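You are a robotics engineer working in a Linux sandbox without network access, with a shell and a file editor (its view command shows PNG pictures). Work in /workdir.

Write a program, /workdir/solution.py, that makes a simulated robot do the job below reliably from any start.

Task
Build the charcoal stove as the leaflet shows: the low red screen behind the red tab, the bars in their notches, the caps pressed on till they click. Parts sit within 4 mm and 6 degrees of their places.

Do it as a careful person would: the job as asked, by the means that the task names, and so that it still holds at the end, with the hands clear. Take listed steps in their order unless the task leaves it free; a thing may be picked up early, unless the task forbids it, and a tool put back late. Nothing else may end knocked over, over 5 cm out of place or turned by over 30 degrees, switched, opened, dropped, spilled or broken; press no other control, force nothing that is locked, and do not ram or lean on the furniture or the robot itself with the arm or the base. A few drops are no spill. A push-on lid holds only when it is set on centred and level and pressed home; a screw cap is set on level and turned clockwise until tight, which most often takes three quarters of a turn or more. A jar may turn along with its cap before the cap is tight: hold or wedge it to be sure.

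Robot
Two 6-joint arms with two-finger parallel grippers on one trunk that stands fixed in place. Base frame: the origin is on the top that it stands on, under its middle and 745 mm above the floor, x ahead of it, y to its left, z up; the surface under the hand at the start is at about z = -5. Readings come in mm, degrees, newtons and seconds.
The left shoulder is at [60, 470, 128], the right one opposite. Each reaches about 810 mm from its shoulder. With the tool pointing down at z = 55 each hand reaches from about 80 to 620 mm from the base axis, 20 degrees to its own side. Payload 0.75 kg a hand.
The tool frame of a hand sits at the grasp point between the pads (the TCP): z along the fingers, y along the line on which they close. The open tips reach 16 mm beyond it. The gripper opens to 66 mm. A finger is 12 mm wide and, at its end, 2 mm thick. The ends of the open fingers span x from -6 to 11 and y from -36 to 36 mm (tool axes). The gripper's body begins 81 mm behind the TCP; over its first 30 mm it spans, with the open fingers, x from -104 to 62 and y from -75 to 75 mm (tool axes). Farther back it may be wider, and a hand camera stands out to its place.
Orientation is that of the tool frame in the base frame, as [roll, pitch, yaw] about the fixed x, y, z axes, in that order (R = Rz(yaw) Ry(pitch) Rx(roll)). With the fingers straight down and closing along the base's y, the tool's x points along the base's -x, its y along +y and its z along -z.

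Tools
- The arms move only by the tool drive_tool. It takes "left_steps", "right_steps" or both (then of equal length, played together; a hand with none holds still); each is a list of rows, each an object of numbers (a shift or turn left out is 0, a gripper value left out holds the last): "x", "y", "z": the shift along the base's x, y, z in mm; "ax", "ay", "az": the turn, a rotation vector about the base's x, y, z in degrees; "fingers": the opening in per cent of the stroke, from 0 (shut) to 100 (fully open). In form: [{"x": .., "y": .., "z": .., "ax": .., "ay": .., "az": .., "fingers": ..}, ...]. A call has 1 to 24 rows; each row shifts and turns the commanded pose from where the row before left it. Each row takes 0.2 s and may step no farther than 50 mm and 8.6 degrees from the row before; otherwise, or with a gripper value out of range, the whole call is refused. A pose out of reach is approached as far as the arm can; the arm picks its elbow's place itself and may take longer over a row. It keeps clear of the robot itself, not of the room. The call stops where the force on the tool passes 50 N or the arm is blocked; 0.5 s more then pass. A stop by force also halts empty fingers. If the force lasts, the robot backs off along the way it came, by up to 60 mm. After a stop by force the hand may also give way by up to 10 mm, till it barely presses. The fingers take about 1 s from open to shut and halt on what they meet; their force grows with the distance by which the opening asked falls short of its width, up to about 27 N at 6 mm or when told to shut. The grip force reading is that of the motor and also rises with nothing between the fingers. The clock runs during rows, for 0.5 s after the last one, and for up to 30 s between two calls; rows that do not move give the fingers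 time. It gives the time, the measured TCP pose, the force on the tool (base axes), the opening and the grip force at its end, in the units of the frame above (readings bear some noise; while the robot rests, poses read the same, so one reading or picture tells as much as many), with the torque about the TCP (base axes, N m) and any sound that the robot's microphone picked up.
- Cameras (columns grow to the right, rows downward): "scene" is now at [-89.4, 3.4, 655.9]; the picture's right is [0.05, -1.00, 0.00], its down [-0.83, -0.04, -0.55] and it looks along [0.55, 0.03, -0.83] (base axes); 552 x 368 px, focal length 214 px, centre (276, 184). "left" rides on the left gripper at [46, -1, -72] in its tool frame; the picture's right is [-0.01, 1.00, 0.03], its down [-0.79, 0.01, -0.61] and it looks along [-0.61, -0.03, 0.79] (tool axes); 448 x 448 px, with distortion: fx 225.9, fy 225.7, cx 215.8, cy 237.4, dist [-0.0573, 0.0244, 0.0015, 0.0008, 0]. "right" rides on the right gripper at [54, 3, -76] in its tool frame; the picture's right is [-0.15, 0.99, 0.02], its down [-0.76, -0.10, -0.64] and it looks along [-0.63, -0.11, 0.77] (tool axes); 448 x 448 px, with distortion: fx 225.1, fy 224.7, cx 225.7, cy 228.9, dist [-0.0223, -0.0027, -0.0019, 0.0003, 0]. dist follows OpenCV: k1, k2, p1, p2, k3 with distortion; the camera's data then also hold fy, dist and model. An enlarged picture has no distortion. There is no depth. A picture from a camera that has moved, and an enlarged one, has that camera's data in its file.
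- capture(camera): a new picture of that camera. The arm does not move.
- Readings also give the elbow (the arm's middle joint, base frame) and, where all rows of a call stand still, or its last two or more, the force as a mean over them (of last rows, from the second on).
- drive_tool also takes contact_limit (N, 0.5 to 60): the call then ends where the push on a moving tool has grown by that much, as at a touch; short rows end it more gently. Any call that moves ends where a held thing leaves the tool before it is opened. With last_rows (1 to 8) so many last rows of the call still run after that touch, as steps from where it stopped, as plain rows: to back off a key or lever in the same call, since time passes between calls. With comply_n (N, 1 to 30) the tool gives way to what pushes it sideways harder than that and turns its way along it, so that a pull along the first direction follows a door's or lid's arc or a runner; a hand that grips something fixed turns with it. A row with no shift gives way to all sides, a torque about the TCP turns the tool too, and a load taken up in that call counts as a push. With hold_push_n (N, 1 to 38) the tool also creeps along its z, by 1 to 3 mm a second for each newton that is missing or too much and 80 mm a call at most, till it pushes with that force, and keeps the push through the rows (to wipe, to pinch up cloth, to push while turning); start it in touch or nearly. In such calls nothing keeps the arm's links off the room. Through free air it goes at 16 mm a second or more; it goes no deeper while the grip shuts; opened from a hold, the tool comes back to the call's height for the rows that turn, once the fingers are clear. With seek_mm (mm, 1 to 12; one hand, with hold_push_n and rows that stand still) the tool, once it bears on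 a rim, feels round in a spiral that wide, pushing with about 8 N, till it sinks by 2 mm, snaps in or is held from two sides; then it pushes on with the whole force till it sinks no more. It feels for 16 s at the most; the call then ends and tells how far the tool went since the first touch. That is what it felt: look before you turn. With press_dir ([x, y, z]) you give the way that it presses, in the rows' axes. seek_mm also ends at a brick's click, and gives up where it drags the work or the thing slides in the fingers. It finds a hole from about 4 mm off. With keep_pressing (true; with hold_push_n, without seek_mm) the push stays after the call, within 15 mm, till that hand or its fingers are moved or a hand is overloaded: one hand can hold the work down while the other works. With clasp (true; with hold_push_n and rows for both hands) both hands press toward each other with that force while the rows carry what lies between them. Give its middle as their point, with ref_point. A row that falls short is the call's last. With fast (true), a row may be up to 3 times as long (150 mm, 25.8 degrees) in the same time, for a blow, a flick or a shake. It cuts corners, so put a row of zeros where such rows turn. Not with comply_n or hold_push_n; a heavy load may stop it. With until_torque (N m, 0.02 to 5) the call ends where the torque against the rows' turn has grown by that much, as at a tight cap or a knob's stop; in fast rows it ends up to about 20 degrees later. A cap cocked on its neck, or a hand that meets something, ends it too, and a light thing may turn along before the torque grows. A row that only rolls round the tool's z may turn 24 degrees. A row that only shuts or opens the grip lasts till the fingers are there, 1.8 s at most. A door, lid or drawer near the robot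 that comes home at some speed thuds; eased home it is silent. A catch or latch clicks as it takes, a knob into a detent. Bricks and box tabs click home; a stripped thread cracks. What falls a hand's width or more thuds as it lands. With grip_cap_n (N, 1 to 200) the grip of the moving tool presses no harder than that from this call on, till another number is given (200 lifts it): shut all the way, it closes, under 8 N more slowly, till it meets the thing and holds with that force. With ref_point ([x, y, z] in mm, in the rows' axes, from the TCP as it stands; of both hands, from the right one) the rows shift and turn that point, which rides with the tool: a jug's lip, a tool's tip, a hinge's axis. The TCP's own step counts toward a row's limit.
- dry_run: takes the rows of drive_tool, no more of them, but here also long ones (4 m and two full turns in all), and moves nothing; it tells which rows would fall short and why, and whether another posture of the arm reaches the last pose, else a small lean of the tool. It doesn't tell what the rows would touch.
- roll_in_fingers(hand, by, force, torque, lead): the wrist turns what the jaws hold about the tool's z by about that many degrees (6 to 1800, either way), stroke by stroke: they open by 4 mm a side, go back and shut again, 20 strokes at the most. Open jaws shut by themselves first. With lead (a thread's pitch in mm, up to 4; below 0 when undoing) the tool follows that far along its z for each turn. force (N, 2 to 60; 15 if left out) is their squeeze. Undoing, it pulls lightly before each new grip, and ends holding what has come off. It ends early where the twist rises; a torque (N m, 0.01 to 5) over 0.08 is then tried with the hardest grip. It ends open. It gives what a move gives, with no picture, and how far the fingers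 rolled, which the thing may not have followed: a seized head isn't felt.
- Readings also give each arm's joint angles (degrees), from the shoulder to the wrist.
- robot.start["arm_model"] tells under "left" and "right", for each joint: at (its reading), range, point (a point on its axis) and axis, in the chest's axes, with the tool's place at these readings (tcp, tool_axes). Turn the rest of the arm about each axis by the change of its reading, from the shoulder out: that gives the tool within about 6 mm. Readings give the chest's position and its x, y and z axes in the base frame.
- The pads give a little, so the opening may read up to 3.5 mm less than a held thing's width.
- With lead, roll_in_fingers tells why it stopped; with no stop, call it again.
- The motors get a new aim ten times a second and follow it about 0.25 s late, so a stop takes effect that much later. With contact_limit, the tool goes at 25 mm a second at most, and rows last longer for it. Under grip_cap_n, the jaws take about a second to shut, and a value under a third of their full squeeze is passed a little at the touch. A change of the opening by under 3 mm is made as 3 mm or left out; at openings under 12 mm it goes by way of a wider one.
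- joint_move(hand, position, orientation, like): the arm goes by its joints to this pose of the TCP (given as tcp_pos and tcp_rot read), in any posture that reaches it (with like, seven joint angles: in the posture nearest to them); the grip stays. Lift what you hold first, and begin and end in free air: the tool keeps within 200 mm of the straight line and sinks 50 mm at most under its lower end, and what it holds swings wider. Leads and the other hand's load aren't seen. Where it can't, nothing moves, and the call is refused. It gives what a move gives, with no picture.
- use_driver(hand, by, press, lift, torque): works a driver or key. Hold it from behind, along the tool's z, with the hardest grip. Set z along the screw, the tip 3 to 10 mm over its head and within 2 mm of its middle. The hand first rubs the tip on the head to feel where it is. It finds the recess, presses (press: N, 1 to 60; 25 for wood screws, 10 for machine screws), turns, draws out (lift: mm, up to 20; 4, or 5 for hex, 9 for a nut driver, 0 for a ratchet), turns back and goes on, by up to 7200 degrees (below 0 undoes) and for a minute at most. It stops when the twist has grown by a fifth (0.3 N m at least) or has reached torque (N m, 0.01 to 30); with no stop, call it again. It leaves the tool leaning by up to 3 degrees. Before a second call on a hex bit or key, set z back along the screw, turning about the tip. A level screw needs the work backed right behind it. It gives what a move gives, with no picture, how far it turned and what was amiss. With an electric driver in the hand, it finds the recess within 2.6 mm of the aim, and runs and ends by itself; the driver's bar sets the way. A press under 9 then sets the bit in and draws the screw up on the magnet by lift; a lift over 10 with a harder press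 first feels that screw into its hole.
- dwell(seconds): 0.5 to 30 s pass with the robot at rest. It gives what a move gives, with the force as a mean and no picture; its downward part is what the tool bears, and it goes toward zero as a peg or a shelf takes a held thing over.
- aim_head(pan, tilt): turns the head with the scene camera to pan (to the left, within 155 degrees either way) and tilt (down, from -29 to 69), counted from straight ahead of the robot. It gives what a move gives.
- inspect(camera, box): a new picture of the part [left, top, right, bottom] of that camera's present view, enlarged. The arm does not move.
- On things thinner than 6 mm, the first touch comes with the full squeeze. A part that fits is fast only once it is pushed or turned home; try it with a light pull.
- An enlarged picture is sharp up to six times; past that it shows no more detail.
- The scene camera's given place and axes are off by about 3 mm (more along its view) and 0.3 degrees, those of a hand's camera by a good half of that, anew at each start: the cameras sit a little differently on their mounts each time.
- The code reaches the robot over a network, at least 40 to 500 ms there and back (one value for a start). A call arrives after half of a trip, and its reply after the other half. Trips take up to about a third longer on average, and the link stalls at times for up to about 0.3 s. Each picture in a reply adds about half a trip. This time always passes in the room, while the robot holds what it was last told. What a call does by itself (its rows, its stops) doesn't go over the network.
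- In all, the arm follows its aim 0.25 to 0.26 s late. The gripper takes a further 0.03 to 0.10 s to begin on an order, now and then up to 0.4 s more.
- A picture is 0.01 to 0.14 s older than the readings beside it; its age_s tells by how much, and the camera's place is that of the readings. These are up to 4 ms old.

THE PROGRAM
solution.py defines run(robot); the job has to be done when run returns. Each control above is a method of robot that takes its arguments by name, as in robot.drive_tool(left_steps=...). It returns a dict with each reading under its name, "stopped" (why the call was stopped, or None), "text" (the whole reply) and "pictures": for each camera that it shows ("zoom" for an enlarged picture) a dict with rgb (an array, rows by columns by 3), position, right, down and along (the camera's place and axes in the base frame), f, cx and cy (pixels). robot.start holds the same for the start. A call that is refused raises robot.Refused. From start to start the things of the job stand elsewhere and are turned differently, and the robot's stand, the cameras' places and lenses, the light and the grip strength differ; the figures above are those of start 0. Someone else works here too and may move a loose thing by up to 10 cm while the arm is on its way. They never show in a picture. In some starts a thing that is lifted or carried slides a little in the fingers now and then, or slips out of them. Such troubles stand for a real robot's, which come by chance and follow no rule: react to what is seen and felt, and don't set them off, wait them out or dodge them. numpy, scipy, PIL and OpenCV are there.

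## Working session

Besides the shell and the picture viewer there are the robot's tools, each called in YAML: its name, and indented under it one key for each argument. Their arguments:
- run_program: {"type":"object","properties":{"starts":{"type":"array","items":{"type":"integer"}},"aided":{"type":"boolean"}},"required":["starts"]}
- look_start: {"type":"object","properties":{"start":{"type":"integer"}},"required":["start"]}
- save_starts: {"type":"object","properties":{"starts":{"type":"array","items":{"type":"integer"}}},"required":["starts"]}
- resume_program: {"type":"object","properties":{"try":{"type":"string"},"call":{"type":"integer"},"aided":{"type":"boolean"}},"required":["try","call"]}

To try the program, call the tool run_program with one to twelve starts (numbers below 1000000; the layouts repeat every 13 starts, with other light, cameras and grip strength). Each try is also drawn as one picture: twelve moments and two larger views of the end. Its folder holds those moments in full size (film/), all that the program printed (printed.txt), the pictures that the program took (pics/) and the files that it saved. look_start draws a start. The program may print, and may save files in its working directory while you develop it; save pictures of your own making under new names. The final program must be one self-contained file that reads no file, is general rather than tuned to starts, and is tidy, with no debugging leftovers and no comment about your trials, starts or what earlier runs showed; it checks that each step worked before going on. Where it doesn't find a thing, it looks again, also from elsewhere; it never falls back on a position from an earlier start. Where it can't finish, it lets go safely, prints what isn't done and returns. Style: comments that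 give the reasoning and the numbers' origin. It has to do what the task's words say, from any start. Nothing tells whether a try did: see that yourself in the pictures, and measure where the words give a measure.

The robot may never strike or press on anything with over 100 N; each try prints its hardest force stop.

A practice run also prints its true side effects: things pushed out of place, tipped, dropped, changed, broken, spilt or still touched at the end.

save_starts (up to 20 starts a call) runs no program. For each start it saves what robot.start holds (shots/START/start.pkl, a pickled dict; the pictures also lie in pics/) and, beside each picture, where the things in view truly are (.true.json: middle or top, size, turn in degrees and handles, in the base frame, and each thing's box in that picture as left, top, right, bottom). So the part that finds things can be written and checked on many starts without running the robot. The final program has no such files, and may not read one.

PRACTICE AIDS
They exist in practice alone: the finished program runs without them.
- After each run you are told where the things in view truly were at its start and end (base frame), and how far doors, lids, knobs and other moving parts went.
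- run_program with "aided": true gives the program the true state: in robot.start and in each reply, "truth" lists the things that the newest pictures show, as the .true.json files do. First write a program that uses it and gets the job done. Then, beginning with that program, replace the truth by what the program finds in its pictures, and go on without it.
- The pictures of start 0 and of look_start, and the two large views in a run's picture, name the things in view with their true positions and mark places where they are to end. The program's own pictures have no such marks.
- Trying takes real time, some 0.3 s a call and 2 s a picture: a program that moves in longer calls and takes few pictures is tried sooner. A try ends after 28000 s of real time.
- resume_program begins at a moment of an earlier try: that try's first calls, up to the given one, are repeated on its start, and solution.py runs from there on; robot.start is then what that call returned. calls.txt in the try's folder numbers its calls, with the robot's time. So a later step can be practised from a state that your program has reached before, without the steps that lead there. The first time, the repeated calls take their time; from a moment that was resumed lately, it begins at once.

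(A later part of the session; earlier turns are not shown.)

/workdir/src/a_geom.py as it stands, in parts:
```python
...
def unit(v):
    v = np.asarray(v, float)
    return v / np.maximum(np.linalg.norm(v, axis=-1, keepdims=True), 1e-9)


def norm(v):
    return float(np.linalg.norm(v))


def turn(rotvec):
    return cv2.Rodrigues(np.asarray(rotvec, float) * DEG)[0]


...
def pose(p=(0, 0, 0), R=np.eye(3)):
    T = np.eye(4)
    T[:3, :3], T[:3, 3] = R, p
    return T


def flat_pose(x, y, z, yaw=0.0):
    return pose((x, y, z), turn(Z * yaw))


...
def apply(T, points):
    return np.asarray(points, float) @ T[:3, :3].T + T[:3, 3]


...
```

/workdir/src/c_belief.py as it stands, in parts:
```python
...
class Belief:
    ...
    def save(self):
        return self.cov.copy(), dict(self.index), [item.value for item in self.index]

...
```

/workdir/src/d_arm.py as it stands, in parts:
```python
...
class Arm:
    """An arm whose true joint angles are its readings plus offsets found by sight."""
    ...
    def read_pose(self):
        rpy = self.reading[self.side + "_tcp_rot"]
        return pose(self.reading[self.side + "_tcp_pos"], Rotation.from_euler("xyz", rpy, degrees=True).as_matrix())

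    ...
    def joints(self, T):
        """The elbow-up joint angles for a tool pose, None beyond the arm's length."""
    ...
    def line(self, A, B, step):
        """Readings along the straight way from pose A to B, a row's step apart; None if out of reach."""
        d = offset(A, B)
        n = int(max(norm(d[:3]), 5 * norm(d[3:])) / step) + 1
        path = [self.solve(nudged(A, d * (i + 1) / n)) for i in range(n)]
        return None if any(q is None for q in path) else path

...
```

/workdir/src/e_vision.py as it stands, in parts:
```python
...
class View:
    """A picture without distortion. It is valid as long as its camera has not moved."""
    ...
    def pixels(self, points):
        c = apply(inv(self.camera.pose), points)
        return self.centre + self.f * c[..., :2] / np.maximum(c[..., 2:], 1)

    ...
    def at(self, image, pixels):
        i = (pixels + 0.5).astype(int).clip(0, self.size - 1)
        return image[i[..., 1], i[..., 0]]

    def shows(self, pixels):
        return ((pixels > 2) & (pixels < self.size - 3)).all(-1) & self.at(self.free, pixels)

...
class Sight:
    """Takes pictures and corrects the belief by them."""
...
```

run_program:
  starts: [0,2,4,10]

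```text
start 0: the program ran to its end; ended at 12 s after 9 calls; force stops 0; side effects: none; picture: runs/008_start0/film.png
truly, at the start (base frame, mm): coal grate middle [310.0, 311.0, 15.0], turned 82.0 degrees; coal grate middle [321.0, 451.0, 15.0], turned 56.0 degrees; low screen middle [478.0, 376.0, 34.0], turned 86.0 degrees; notched screen middle [516.0, 374.0, 57.0], turned -94.0 degrees; notched screen middle [600.0, 367.0, 57.0], turned -94.0 degrees; tall screen middle [558.0, 370.0, 57.0], turned -94.0 degrees; grooved post middle [388.0, -165.0, 72.0], turned 81.0 degrees; grooved post middle [377.0, -229.0, 72.0], turned 81.0 degrees; grooved post middle [367.0, -293.0, 72.0], turned 81.0 degrees; grooved post middle [357.0, -357.0, 72.0], turned -6.0 degrees; pot bar middle [127.0, -221.0, 20.0], turned 81.0 degrees; pot bar middle [170.0, -224.0, 20.0], turned 76.0 degrees; pot bar middle [225.0, -231.0, 20.0], turned 80.0 degrees; post cap middle [313.0, -172.0, 14.0], turned -133.0 degrees; post cap middle [295.0, -235.0, 14.0], turned -114.0 degrees; post cap middle [297.0, -282.0, 14.0], turned 138.0 degrees
truly, at the end (base frame, mm): coal grate middle [310.0, 311.0, 15.0], turned 82.0 degrees; coal grate middle [321.0, 451.0, 15.0], turned 56.0 degrees; low screen middle [478.0, 376.0, 34.0], turned 86.0 degrees; notched screen middle [516.0, 374.0, 57.0], turned -94.0 degrees; notched screen middle [600.0, 367.0, 57.0], turned -94.0 degrees; tall screen middle [558.0, 370.0, 57.0], turned -94.0 degrees; grooved post middle [388.0, -165.0, 72.0], turned 81.0 degrees; grooved post middle [377.0, -229.0, 72.0], turned 81.0 degrees; grooved post middle [367.0, -293.0, 72.0], turned 81.0 degrees; grooved post middle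 [357.0, -357.0, 72.0], turned -6.0 degrees; pot bar middle [127.0, -221.0, 20.0], turned 81.0 degrees; pot bar middle [170.0, -224.0, 20.0], turned 76.0 degrees; pot bar middle [225.0, -231.0, 20.0], turned 80.0 degrees; post cap middle [313.0, -172.0, 14.0], turned -133.0 degrees; post cap middle [295.0, -235.0, 14.0], turned -114.0 degrees; post cap middle [297.0, -282.0, 14.0], turned 138.0 degrees
[51.7 14.5 73.2  0.  93.3 51.5] [-36.9 -24.1  96.3   0.7  87.8  -1.8]
[-2.1  0.5 -4.1  0.9 -0.3  0.2]
[ 49.9   5.   71.8  -0.  104.1  49.6] [-37.  -24.1  96.3   0.7  87.8  -1.9]
[ 1.2 -0.6 -4.2 -0.8 -0.4 -0.2]

start 2: the program ran to its end; ended at 13 s after 12 calls; force stops 0; side effects: none; picture: runs/008_start2/film.png
truly, at the start (base frame, mm): coal grate middle [275.0, 460.0, 15.0], turned 91.0 degrees; coal grate middle [221.0, 632.0, 15.0], turned -77.0 degrees; low screen middle [427.0, 553.0, 34.0], turned 112.0 degrees; notched screen middle [464.0, 567.0, 58.0], turned -68.0 degrees; notched screen middle [503.0, 583.0, 58.0], turned -68.0 degrees; tall screen middle [542.0, 599.0, 58.0], turned -68.0 degrees; grooved post middle [505.0, 47.0, 73.0], turned 178.0 degrees; grooved post middle [505.0, -19.0, 73.0], turned -84.0 degrees; grooved post middle [505.0, -84.0, 73.0], turned 90.0 degrees; grooved post middle [506.0, -150.0, 73.0], turned 90.0 degrees; pot bar middle [253.0, -36.0, 20.0], turned 90.0 degrees; pot bar middle [296.0, -42.0, 20.0], turned 99.0 degrees; pot bar middle [364.0, -27.0, 20.0], turned 96.0 degrees; post cap middle [435.0, 34.0, 14.0], turned -47.0 degrees; post cap middle [440.0, -31.0, 14.0], turned 167.0 degrees; post cap middle [409.0, -87.0, 14.0], turned 130.0 degrees
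truly, at the end (base frame, mm): coal grate middle [275.0, 460.0, 15.0], turned 91.0 degrees; coal grate middle [221.0, 632.0, 15.0], turned -77.0 degrees; low screen middle [427.0, 553.0, 34.0], turned 112.0 degrees; notched screen middle [464.0, 567.0, 58.0], turned -68.0 degrees; notched screen middle [503.0, 583.0, 58.0], turned -68.0 degrees; tall screen middle [542.0, 599.0, 58.0], turned -68.0 degrees; grooved post middle [505.0, 47.0, 73.0], turned 178.0 degrees; grooved post middle [505.0, -19.0, 73.0], turned -84.0 degrees; grooved post middle [505.0, -84.0, 73.0], turned 90.0 degrees; grooved post middle [506.0, -150.0, 73.0], turned 90.0 degrees; pot bar middle [253.0, -36.0, 20.0], turned 90.0 degrees; pot bar middle [296.0, -42.0, 20.0], turned 99.0 degrees; pot bar middle [364.0, -27.0, 20.0], turned 96.0 degrees; post cap middle [435.0, 34.0, 14.0], turned -47.0 degrees; post cap middle [440.0, -31.0, 14.0], turned 167.0 degrees; post cap middle [409.0, -87.0, 14.0], turned 130.0 degrees
[20.4  2.4 82.  -0.1 96.6 20.3] [-37.  -24.1  96.3   0.7  87.8  -1.9]
[ 0.8 -1.  -3.3  0.5 -0.5  0.3]
[6.420e+01 4.450e+01 2.300e+01 1.000e-01 1.136e+02 6.400e+01] [-36.9 -24.1  96.3   0.7  87.8  -1.8]
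[ 2.1 -0.2 -8.8 -1.3 -0.2 -0.2]

start 4: the program ran to its end; ended at 15 s after 12 calls; force stops 0; side effects: none; picture: runs/008_start4/film.png
truly, at the start (base frame, mm): coal grate middle [360.0, 498.0, 20.0], turned -177.0 degrees; coal grate middle [231.0, 622.0, 20.0], turned 100.0 degrees; low screen middle [474.0, 578.0, 39.0], turned 71.0 degrees; notched screen middle [511.0, 565.0, 63.0], turned -109.0 degrees; notched screen middle [592.0, 538.0, 63.0], turned -109.0 degrees; tall screen middle [552.0, 552.0, 63.0], turned -109.0 degrees; grooved post middle [461.0, 28.0, 78.0], turned 86.0 degrees; grooved post middle [457.0, -38.0, 78.0], turned -179.0 degrees; grooved post middle [453.0, -104.0, 78.0], turned 86.0 degrees; grooved post middle [449.0, -170.0, 78.0], turned 86.0 degrees; pot bar middle [201.0, -55.0, 25.0], turned 86.0 degrees; pot bar middle [251.0, -44.0, 25.0], turned -91.0 degrees; pot bar middle [289.0, -75.0, 25.0], turned 89.0 degrees; post cap middle [387.0, 9.0, 19.0], turned 31.0 degrees; post cap middle [352.0, -43.0, 19.0], turned -141.0 degrees; post cap middle [361.0, -118.0, 19.0], turned 79.0 degrees
truly, at the end (base frame, mm): coal grate middle [360.0, 498.0, 20.0], turned -177.0 degrees; coal grate middle [231.0, 622.0, 20.0], turned 100.0 degrees; low screen middle [474.0, 578.0, 39.0], turned 71.0 degrees; notched screen middle [511.0, 565.0, 63.0], turned -109.0 degrees; notched screen middle [592.0, 538.0, 63.0], turned -109.0 degrees; tall screen middle [552.0, 552.0, 63.0], turned -109.0 degrees; grooved post middle [461.0, 28.0, 78.0], turned 86.0 degrees; grooved post middle [457.0, -38.0, 78.0], turned -179.0 degrees; grooved post middle [453.0, -104.0, 78.0], turned 86.0 degrees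; grooved post middle [449.0, -170.0, 78.0], turned 86.0 degrees; pot bar middle [201.0, -55.0, 25.0], turned 86.0 degrees; pot bar middle [251.0, -44.0, 25.0], turned -91.0 degrees; pot bar middle [289.0, -75.0, 25.0], turned 89.0 degrees; post cap middle [387.0, 9.0, 19.0], turned 31.0 degrees; post cap middle [352.0, -43.0, 19.0], turned -141.0 degrees; post cap middle [361.0, -118.0, 19.0], turned 79.0 degrees
[38.8 -0.8 92.1  0.1 89.4 38.6] [-36.9 -24.1  96.3   0.7  87.8  -1.8]
[ 0.1 -1.5 -2.8  0.7 -0.3  0.2]
[6.370e+01 4.040e+01 2.980e+01 1.000e-01 1.109e+02 6.360e+01] [-36.9 -24.1  96.3   0.7  87.8  -1.8]
[-1.9 -0.2 -8.4 -1.1 -0.4 -0.1]

start 10: the program ran to its end; ended at 12 s after 9 calls; force stops 0; side effects: none; picture: runs/008_start10/film.png
truly, at the start (base frame, mm): coal grate middle [252.0, 383.0, 18.0], turned -116.0 degrees; coal grate middle [268.0, 533.0, 18.0], turned 165.0 degrees; low screen middle [442.0, 507.0, 35.0], turned -101.0 degrees; notched screen middle [553.0, 495.0, 56.0], turned -101.0 degrees; notched screen middle [515.0, 502.0, 56.0], turned -101.0 degrees; tall screen middle [478.0, 509.0, 56.0], turned -101.0 degrees; grooved post middle [470.0, -46.0, 70.0], turned 93.0 degrees; grooved post middle [473.0, -105.0, 70.0], turned -87.0 degrees; grooved post middle [476.0, -164.0, 70.0], turned 93.0 degrees; grooved post middle [480.0, -223.0, 70.0], turned 93.0 degrees; pot bar middle [253.0, -156.0, 22.0], turned 93.0 degrees; pot bar middle [290.0, -145.0, 22.0], turned 93.0 degrees; pot bar middle [337.0, -156.0, 22.0], turned 100.0 degrees; post cap middle [426.0, -66.0, 17.0], turned -54.0 degrees; post cap middle [386.0, -116.0, 17.0], turned -148.0 degrees; post cap middle [395.0, -185.0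, 17.0], turned 138.0 degrees
truly, at the end (base frame, mm): coal grate middle [252.0, 383.0, 18.0], turned -116.0 degrees; coal grate middle [268.0, 533.0, 18.0], turned 165.0 degrees; low screen middle [442.0, 507.0, 35.0], turned -101.0 degrees; notched screen middle [553.0, 495.0, 56.0], turned -101.0 degrees; notched screen middle [515.0, 502.0, 56.0], turned -101.0 degrees; tall screen middle [478.0, 509.0, 56.0], turned -101.0 degrees; grooved post middle [470.0, -46.0, 70.0], turned 93.0 degrees; grooved post middle [473.0, -105.0, 70.0], turned -87.0 degrees; grooved post middle [476.0, -164.0, 70.0], turned 93.0 degrees; grooved post middle [480.0, -223.0, 70.0], turned 93.0 degrees; pot bar middle [253.0, -156.0, 22.0], turned 93.0 degrees; pot bar middle [290.0, -145.0, 22.0], turned 93.0 degrees; pot bar middle [337.0, -156.0, 22.0], turned 100.0 degrees; post cap middle [426.0, -66.0, 17.0], turned -54.0 degrees; post cap middle [386.0, -116.0, 17.0], turned -148.0 degrees; post cap middle [395.0, -185.0, 17.0], turned 138.0 degrees
[ 4.990e+01  5.900e+00  7.140e+01 -1.000e-01  1.036e+02  4.970e+01] [-36.9 -24.1  96.3   0.7  87.8  -1.9]
[ 2.8 -0.4 -3.6  1.1 -0.4  0.1]
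[5.480e+01 3.150e+01 4.580e+01 1.000e-01 1.035e+02 5.460e+01] [-36.9 -24.1  96.3   0.7  87.8  -1.9]
[-3.5 -1.4 -6.9 -1.2 -0.5 -0.2]
```

```bash
cd /workdir && mkdir -p sv && for s in 1 3 5 6 7 8 9 11 12; do cp runs/007_start$s/data.pkl sv/$s.pkl; done; for s in 0 2 4 10; do cp runs/008_start$s/data.pkl sv/$s.pkl; done
cat > exp/dev.py <<'EOF'
# offline helpers: load src, replay a saved survey
import glob,pickle,json,time,sys
import numpy as np
def debug_fit(*a): pass
for f in sorted(glob.glob('/workdir/src/*.py')): exec(compile(open(f).read(),f,'exec'))
from PIL import Image
class Fake:
    def __init__(s,start): s.start=start
def load(n):
    start,readings,rgb,f,c=pickle.load(open(f'/workdir/sv/{n}.pkl','rb'))
    r=Fake(start); b=Belief(); arms=[Arm(r,s,b) for s in('left','right')]
    for a,rd in zip(arms,readings): a.reading=rd; a.q=a.joints(a.read_pose())
    S=Sight(r,b,arms)
    return S,View(rgb,f,c,S.head,arms)
KS=1.045*np.array([1,.9701,1.0127,.9811,1.0205,.9565,.9811,.9798,.9915,.9798,.9157,.9901,.8993])
ZS=[-4.9,-6.3,-5.1,-5.8,-0.3,-1.0,-7.8,-9.1,-1.7,-8.1,-0.2,-6.4,-0.9]
def truth(n):
    return json.load(open(f'/workdir/shots/{n%13}/pics/000_scene.true.json'))
def top_view(v,z,xs=(-120,760),ys=(-560,800),res=1.0):
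    gx,gy=np.meshgrid(np.arange(xs[1],xs[0],-res),np.arange(ys[1],ys[0],-res),indexing='ij')
    px=v.pixels(np.stack([gx,gy,gx*0+z],-1)).astype(np.float32)
    return cv2.remap(v.rgb,px,None,cv2.INTER_LINEAR)
EOF
cat > /tmp/a.py <<'EOF'
exec(open('/workdir/exp/dev.py').read())
ims=[]
for n in range(13):
    S,v=load(n)
    v.rgb=v.rgb.copy(); v.rgb[~v.free]=v.rgb[~v.free]*[1,.8,1]
    t=top_view(v,ZS[n]); t=cv2.resize(t,None,fx=.5,fy=.5,interpolation=cv2.INTER_AREA)
    cv2.putText(t,str(n),(10,30),0,1,(255,255,0),2); ims.append(t)
ims+= [ims[0]*0]*2
Image.fromarray(np.vstack([np.hstack(ims[i:i+3]) for i in range(0,9,3)])).save('/tmp/m1.png')
Image.fromarray(np.vstack([np.hstack(ims[i:i+2]) for i in range(9,13,2)])).save('/tmp/m2.png')
print(json.dumps(truth(0))[:700])
EOF
python3 /tmp/a.py
```

```text
{"time_s": 0.0, "things": [{"name": "coal grate", "centre": [310.0, 311.0, 15.0], "size": [78.0, 162.0, 40.0], "yaw": 82.0, "tilt": 0, "foot_top_z": [-5.0, 35.0], "box": [176, 170, 215, 213]}, {"name": "coal grate", "centre": [321.0, 451.0, 15.0], "size": [78.0, 162.0, 40.0], "yaw": 56.0, "tilt": 0, "foot_top_z": [-5.0, 35.0], "box": [132, 166, 184, 209]}, {"name": "low screen", "centre": [478.0, 376.0, 34.0], "size": [199.0, 2.0, 52.0], "yaw": 86.0, "tilt": 0, "foot_top_z": [8.0, 60.0], "box": [161, 142, 215, 156]}, {"name": "notched screen", "centre": [516.0, 374.0, 57.0], "size": [199.0, 2.0, 99.0], "yaw": -94.0, "tilt": 3, "foot_top_z": [8.0, 107.0], "box": [160, 127, 217, 149]}, {"name"
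```

View /tmp/m1.png

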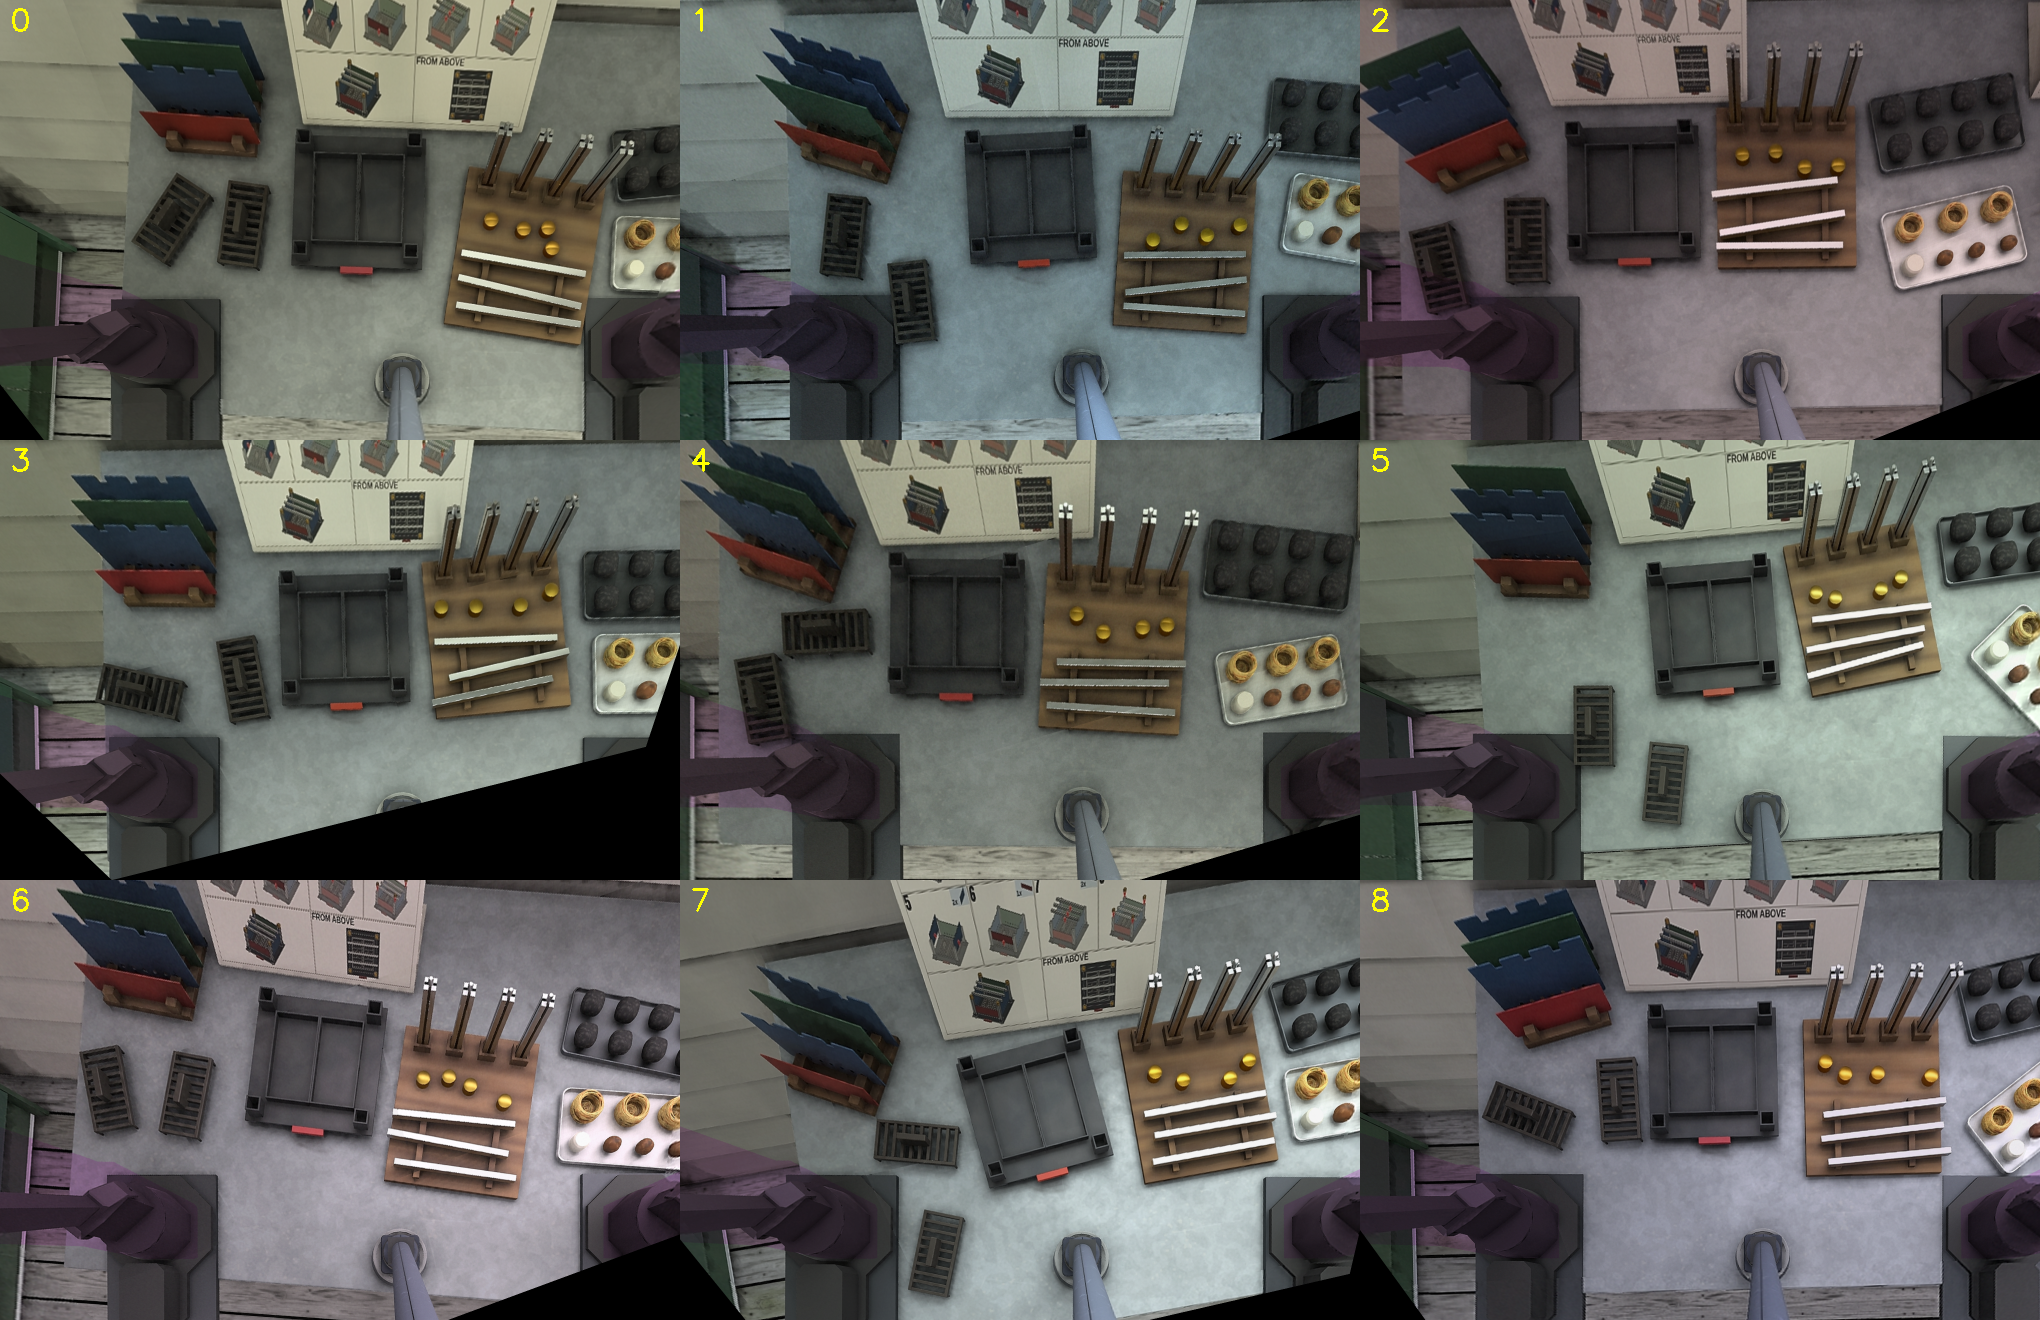

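View /tmp/m2.png

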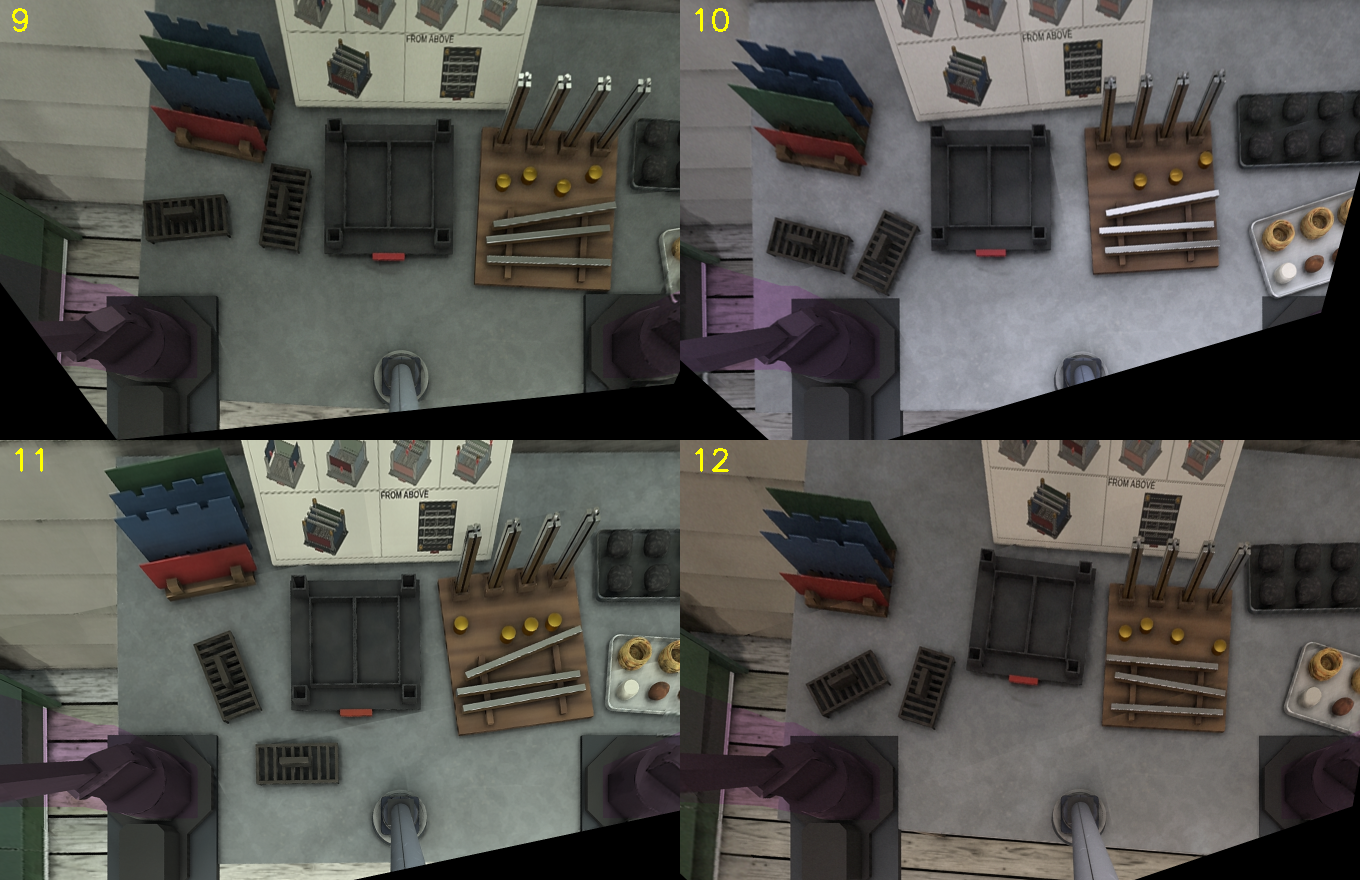

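```bash
cd /workdir && cat > /tmp/a.py <<'EOF'
exec(open('/workdir/exp/dev.py').read())
np.set_printoptions(precision=2,suppress=True,linewidth=200)
ims=[];bo=[]
for n in range(13):
    S,v=load(n); k=KS[n]
    g=np.array([[x,y,0] for x in range(0,500,10) for y in range(-300,500,10)])
    px=v.pixels(g); px=px[v.shows(px)]
    sm=cv2.GaussianBlur(v.log,(0,0),1.2)
    ch=sm-sm.mean(2,keepdims=True)
    w=np.median(v.at(ch,px),0); L=np.percentile(v.at(sm.mean(2),px),70)
    out={}
    for t in truth(n)['things']:
        p=np.array(t['centre']); p[2]=t['foot_top_z'][1]-(14 if 'screen' in t['name'] else 0)
        q=v.pixels(p); c=v.at(ch,q)-w
        hue=np.degrees(np.arctan2(np.sqrt(3)*(c[1]-c[2]),2*c[0]-c[1]-c[2]))
        out.setdefault(t['name'].split()[0][:4]+t['name'][-3:],[]).append((hue,norm(c),v.at(sm,q).mean()-L))
    P=np.array([t['centre'] for t in truth(n)['things'] if t['name']=='grooved post'])
    d=unit(P[0]-P[3]); yaw=np.degrees(np.arctan2(d[1],d[0]))-90; T=flat_pose(*P.mean(0)[:2],ZS[n]+10*k,yaw)
    q=v.pixels(apply(T,[-40,0,0])); c=v.at(ch,q)-w; out['board']=[(np.degrees(np.arctan2(np.sqrt(3)*(c[1]-c[2]),2*c[0]-c[1]-c[2])),norm(c),v.at(sm,q).mean()-L)]
    print(n,' '.join(f"{a}:{np.median(b,0)[0]:.0f},{np.median(b,0)[1]:.2f},{np.median(b,0)[2]:.1f}" for a,b in out.items() if a[:4] not in('groo',)))
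    gx,gy=np.meshgrid(np.arange(60,-300,-.5),np.arange(160,-160,-.5),indexing='ij')
    im=cv2.remap(v.rgb,v.pixels(apply(T,np.stack([gx*k,gy*k,gx*0],-1))).astype(np.float32),None,cv2.INTER_LINEAR)
    for a in range(50,-300,-50): cv2.line(im,(0,(60-a)*2),(14,(60-a)*2),(255,255,0)); cv2.putText(im,str(a),(16,(60-a)*2+4),0,.4,(255,255,0))
    for a in range(150,-160,-50): cv2.line(im,((160-a)*2,706),((160-a)*2,720),(255,255,0)); cv2.putText(im,str(a),((160-a)*2-8,700),0,.4,(255,255,0))
    bo.append(im)
Image.fromarray(np.hstack([bo[i] for i in (0,4,12)])).save('/tmp/m1.png')
EOF
python3 /tmp/a.py
```

```text
0 coalate:26,0.08,-0.7 loween:6,0.65,-0.7 notceen:157,0.07,-0.6 talleen:130,0.16,-0.8 potbar:23,0.02,0.4 postcap:45,0.75,-0.3 board:30,0.28,-0.4
1 coalate:32,0.11,-0.7 loween:9,0.61,-0.7 notceen:-140,0.21,-0.9 talleen:123,0.12,-0.8 potbar:44,0.05,0.0 postcap:51,0.94,-0.5 board:32,0.32,-0.4
2 coalate:39,0.07,-0.8 loween:9,0.55,-0.8 notceen:-159,0.24,-1.1 talleen:140,0.19,-1.0 potbar:20,0.02,0.5 postcap:49,0.79,-0.6 board:30,0.27,-0.6
3 coalate:34,0.10,-0.7 loween:2,0.64,-0.7 notceen:-153,0.14,-0.6 talleen:123,0.15,-0.9 potbar:41,0.07,0.2 postcap:48,0.74,-0.5 board:33,0.31,-0.3
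4 coalate:26,0.09,-0.7 loween:6,0.59,-0.6 notceen:-145,0.23,-0.7 talleen:129,0.13,-0.8 potbar:28,0.11,-0.0 postcap:49,0.80,-0.1 board:34,0.33,-0.2
5 coalate:19,0.08,-0.7 loween:8,0.50,-1.0 notceen:-136,0.21,-1.1 talleen:130,0.10,-1.1 potbar:-30,0.06,0.4 postcap:52,0.49,0.2 board:34,0.32,-0.3
6 coalate:33,0.09,-0.7 loween:6,0.52,-0.9 notceen:-151,0.20,-1.0 talleen:130,0.14,-1.1 potbar:94,0.02,0.5 postcap:54,0.56,0.2 board:27,0.28,-0.3
7 coalate:27,0.09,-0.6 loween:5,0.51,-0.8 notceen:-142,0.18,-0.8 talleen:115,0.10,-1.0 potbar:12,0.06,0.4 postcap:51,0.80,-0.0 board:30,0.31,-0.5
8 coalate:35,0.05,-1.0 loween:1,0.64,-0.9 notceen:-154,0.26,-1.0 talleen:124,0.20,-1.1 potbar:17,0.04,0.4 postcap:51,0.71,0.1 board:32,0.34,-0.4
9 coalate:29,0.08,-0.6 loween:-1,0.53,-0.6 notceen:-149,0.19,-0.6 talleen:120,0.13,-0.7 potbar:51,0.04,0.1 postcap:50,0.80,-0.2 board:26,0.27,-0.2
10 coalate:37,0.10,-0.8 loween:4,0.52,-0.9 notceen:-149,0.25,-1.0 talleen:118,0.14,-0.9 potbar:-67,0.01,0.3 postcap:46,0.70,-0.4 board:29,0.28,-0.5
11 coalate:32,0.09,-0.5 loween:1,0.64,-0.5 notceen:-148,0.23,-0.6 talleen:125,0.16,-0.7 potbar:60,0.04,0.1 postcap:49,0.78,-0.3 board:27,0.28,-0.3
12 coalate:30,0.09,-0.7 loween:5,0.58,-0.7 notceen:-144,0.20,-0.7 talleen:123,0.15,-0.9 potbar:45,0.03,0.0 postcap:48,0.70,-0.4 board:30,0.29,-0.3
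```

View /tmp/m1.png

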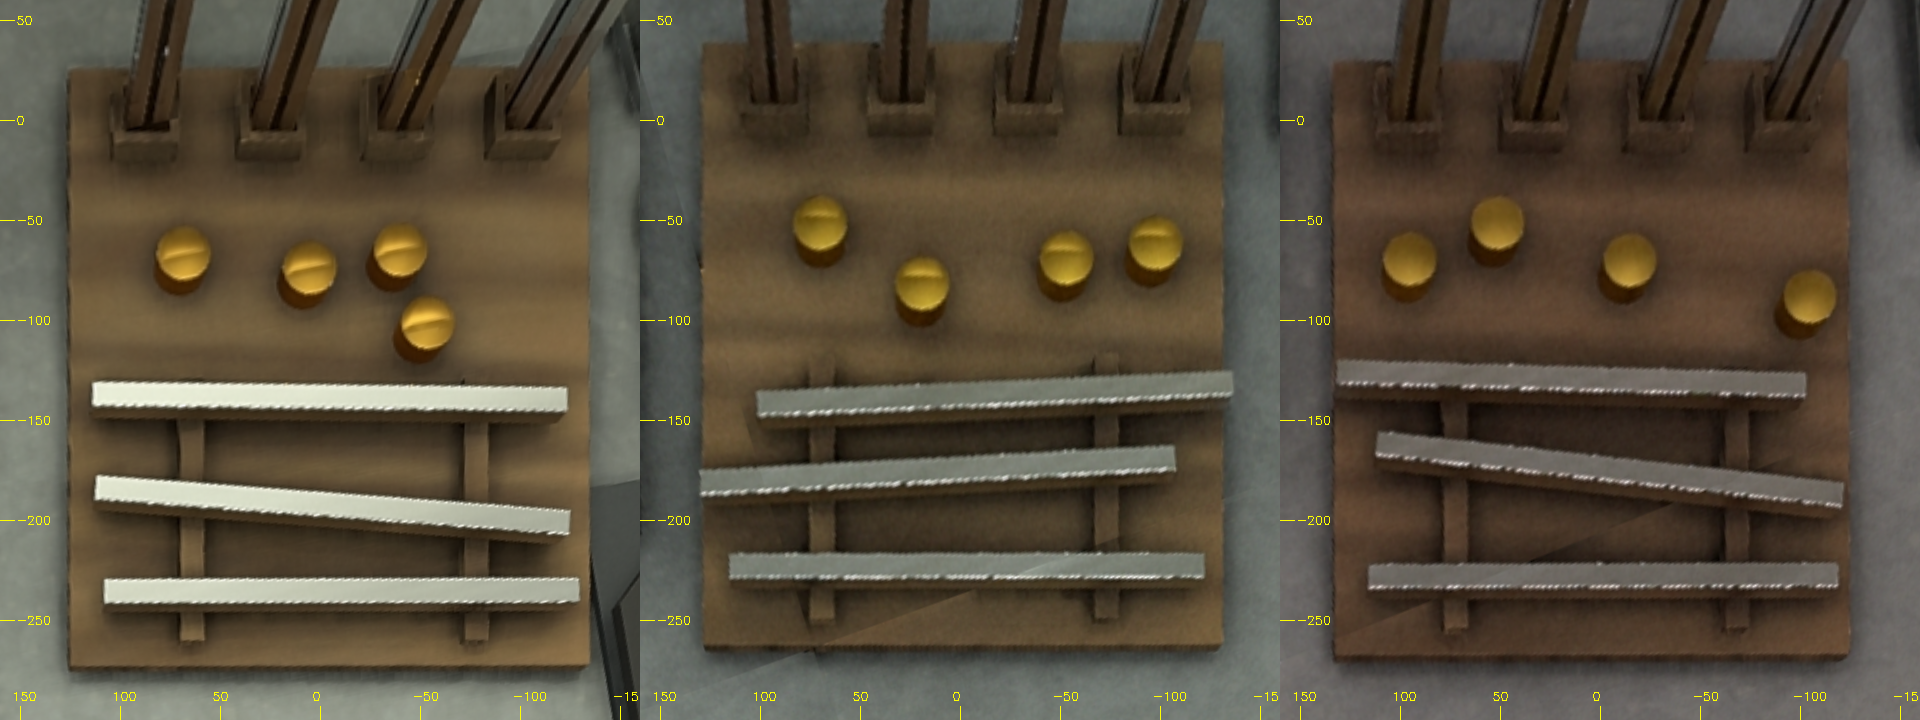

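```bash
cd /workdir && cat > /tmp/a.py <<'EOF'
exec(open('/workdir/exp/dev.py').read())
ims=[]
cy=[-25,50,220,90,185,110,170,50,40,-5,130,35,-40]
for n in range(1,13):
    S,v=load(n)
    T=flat_pose(530,cy[n],0)@pose(R=turn(Y*30))
    gz,gy=np.meshgrid(np.arange(340,60,-.8),np.arange(250,-250,-.8),indexing='ij')
    im=cv2.remap(v.rgb,v.pixels(apply(T,np.stack([gz*0,gy,gz],-1))).astype(np.float32),None,cv2.INTER_CUBIC)
    ims.append(im)
Image.fromarray(np.vstack([np.hstack(ims[i:i+3]) for i in range(0,12,3)])).save('/tmp/m1.png')
EOF
python3 /tmp/a.py
```

```text
(no output)
```

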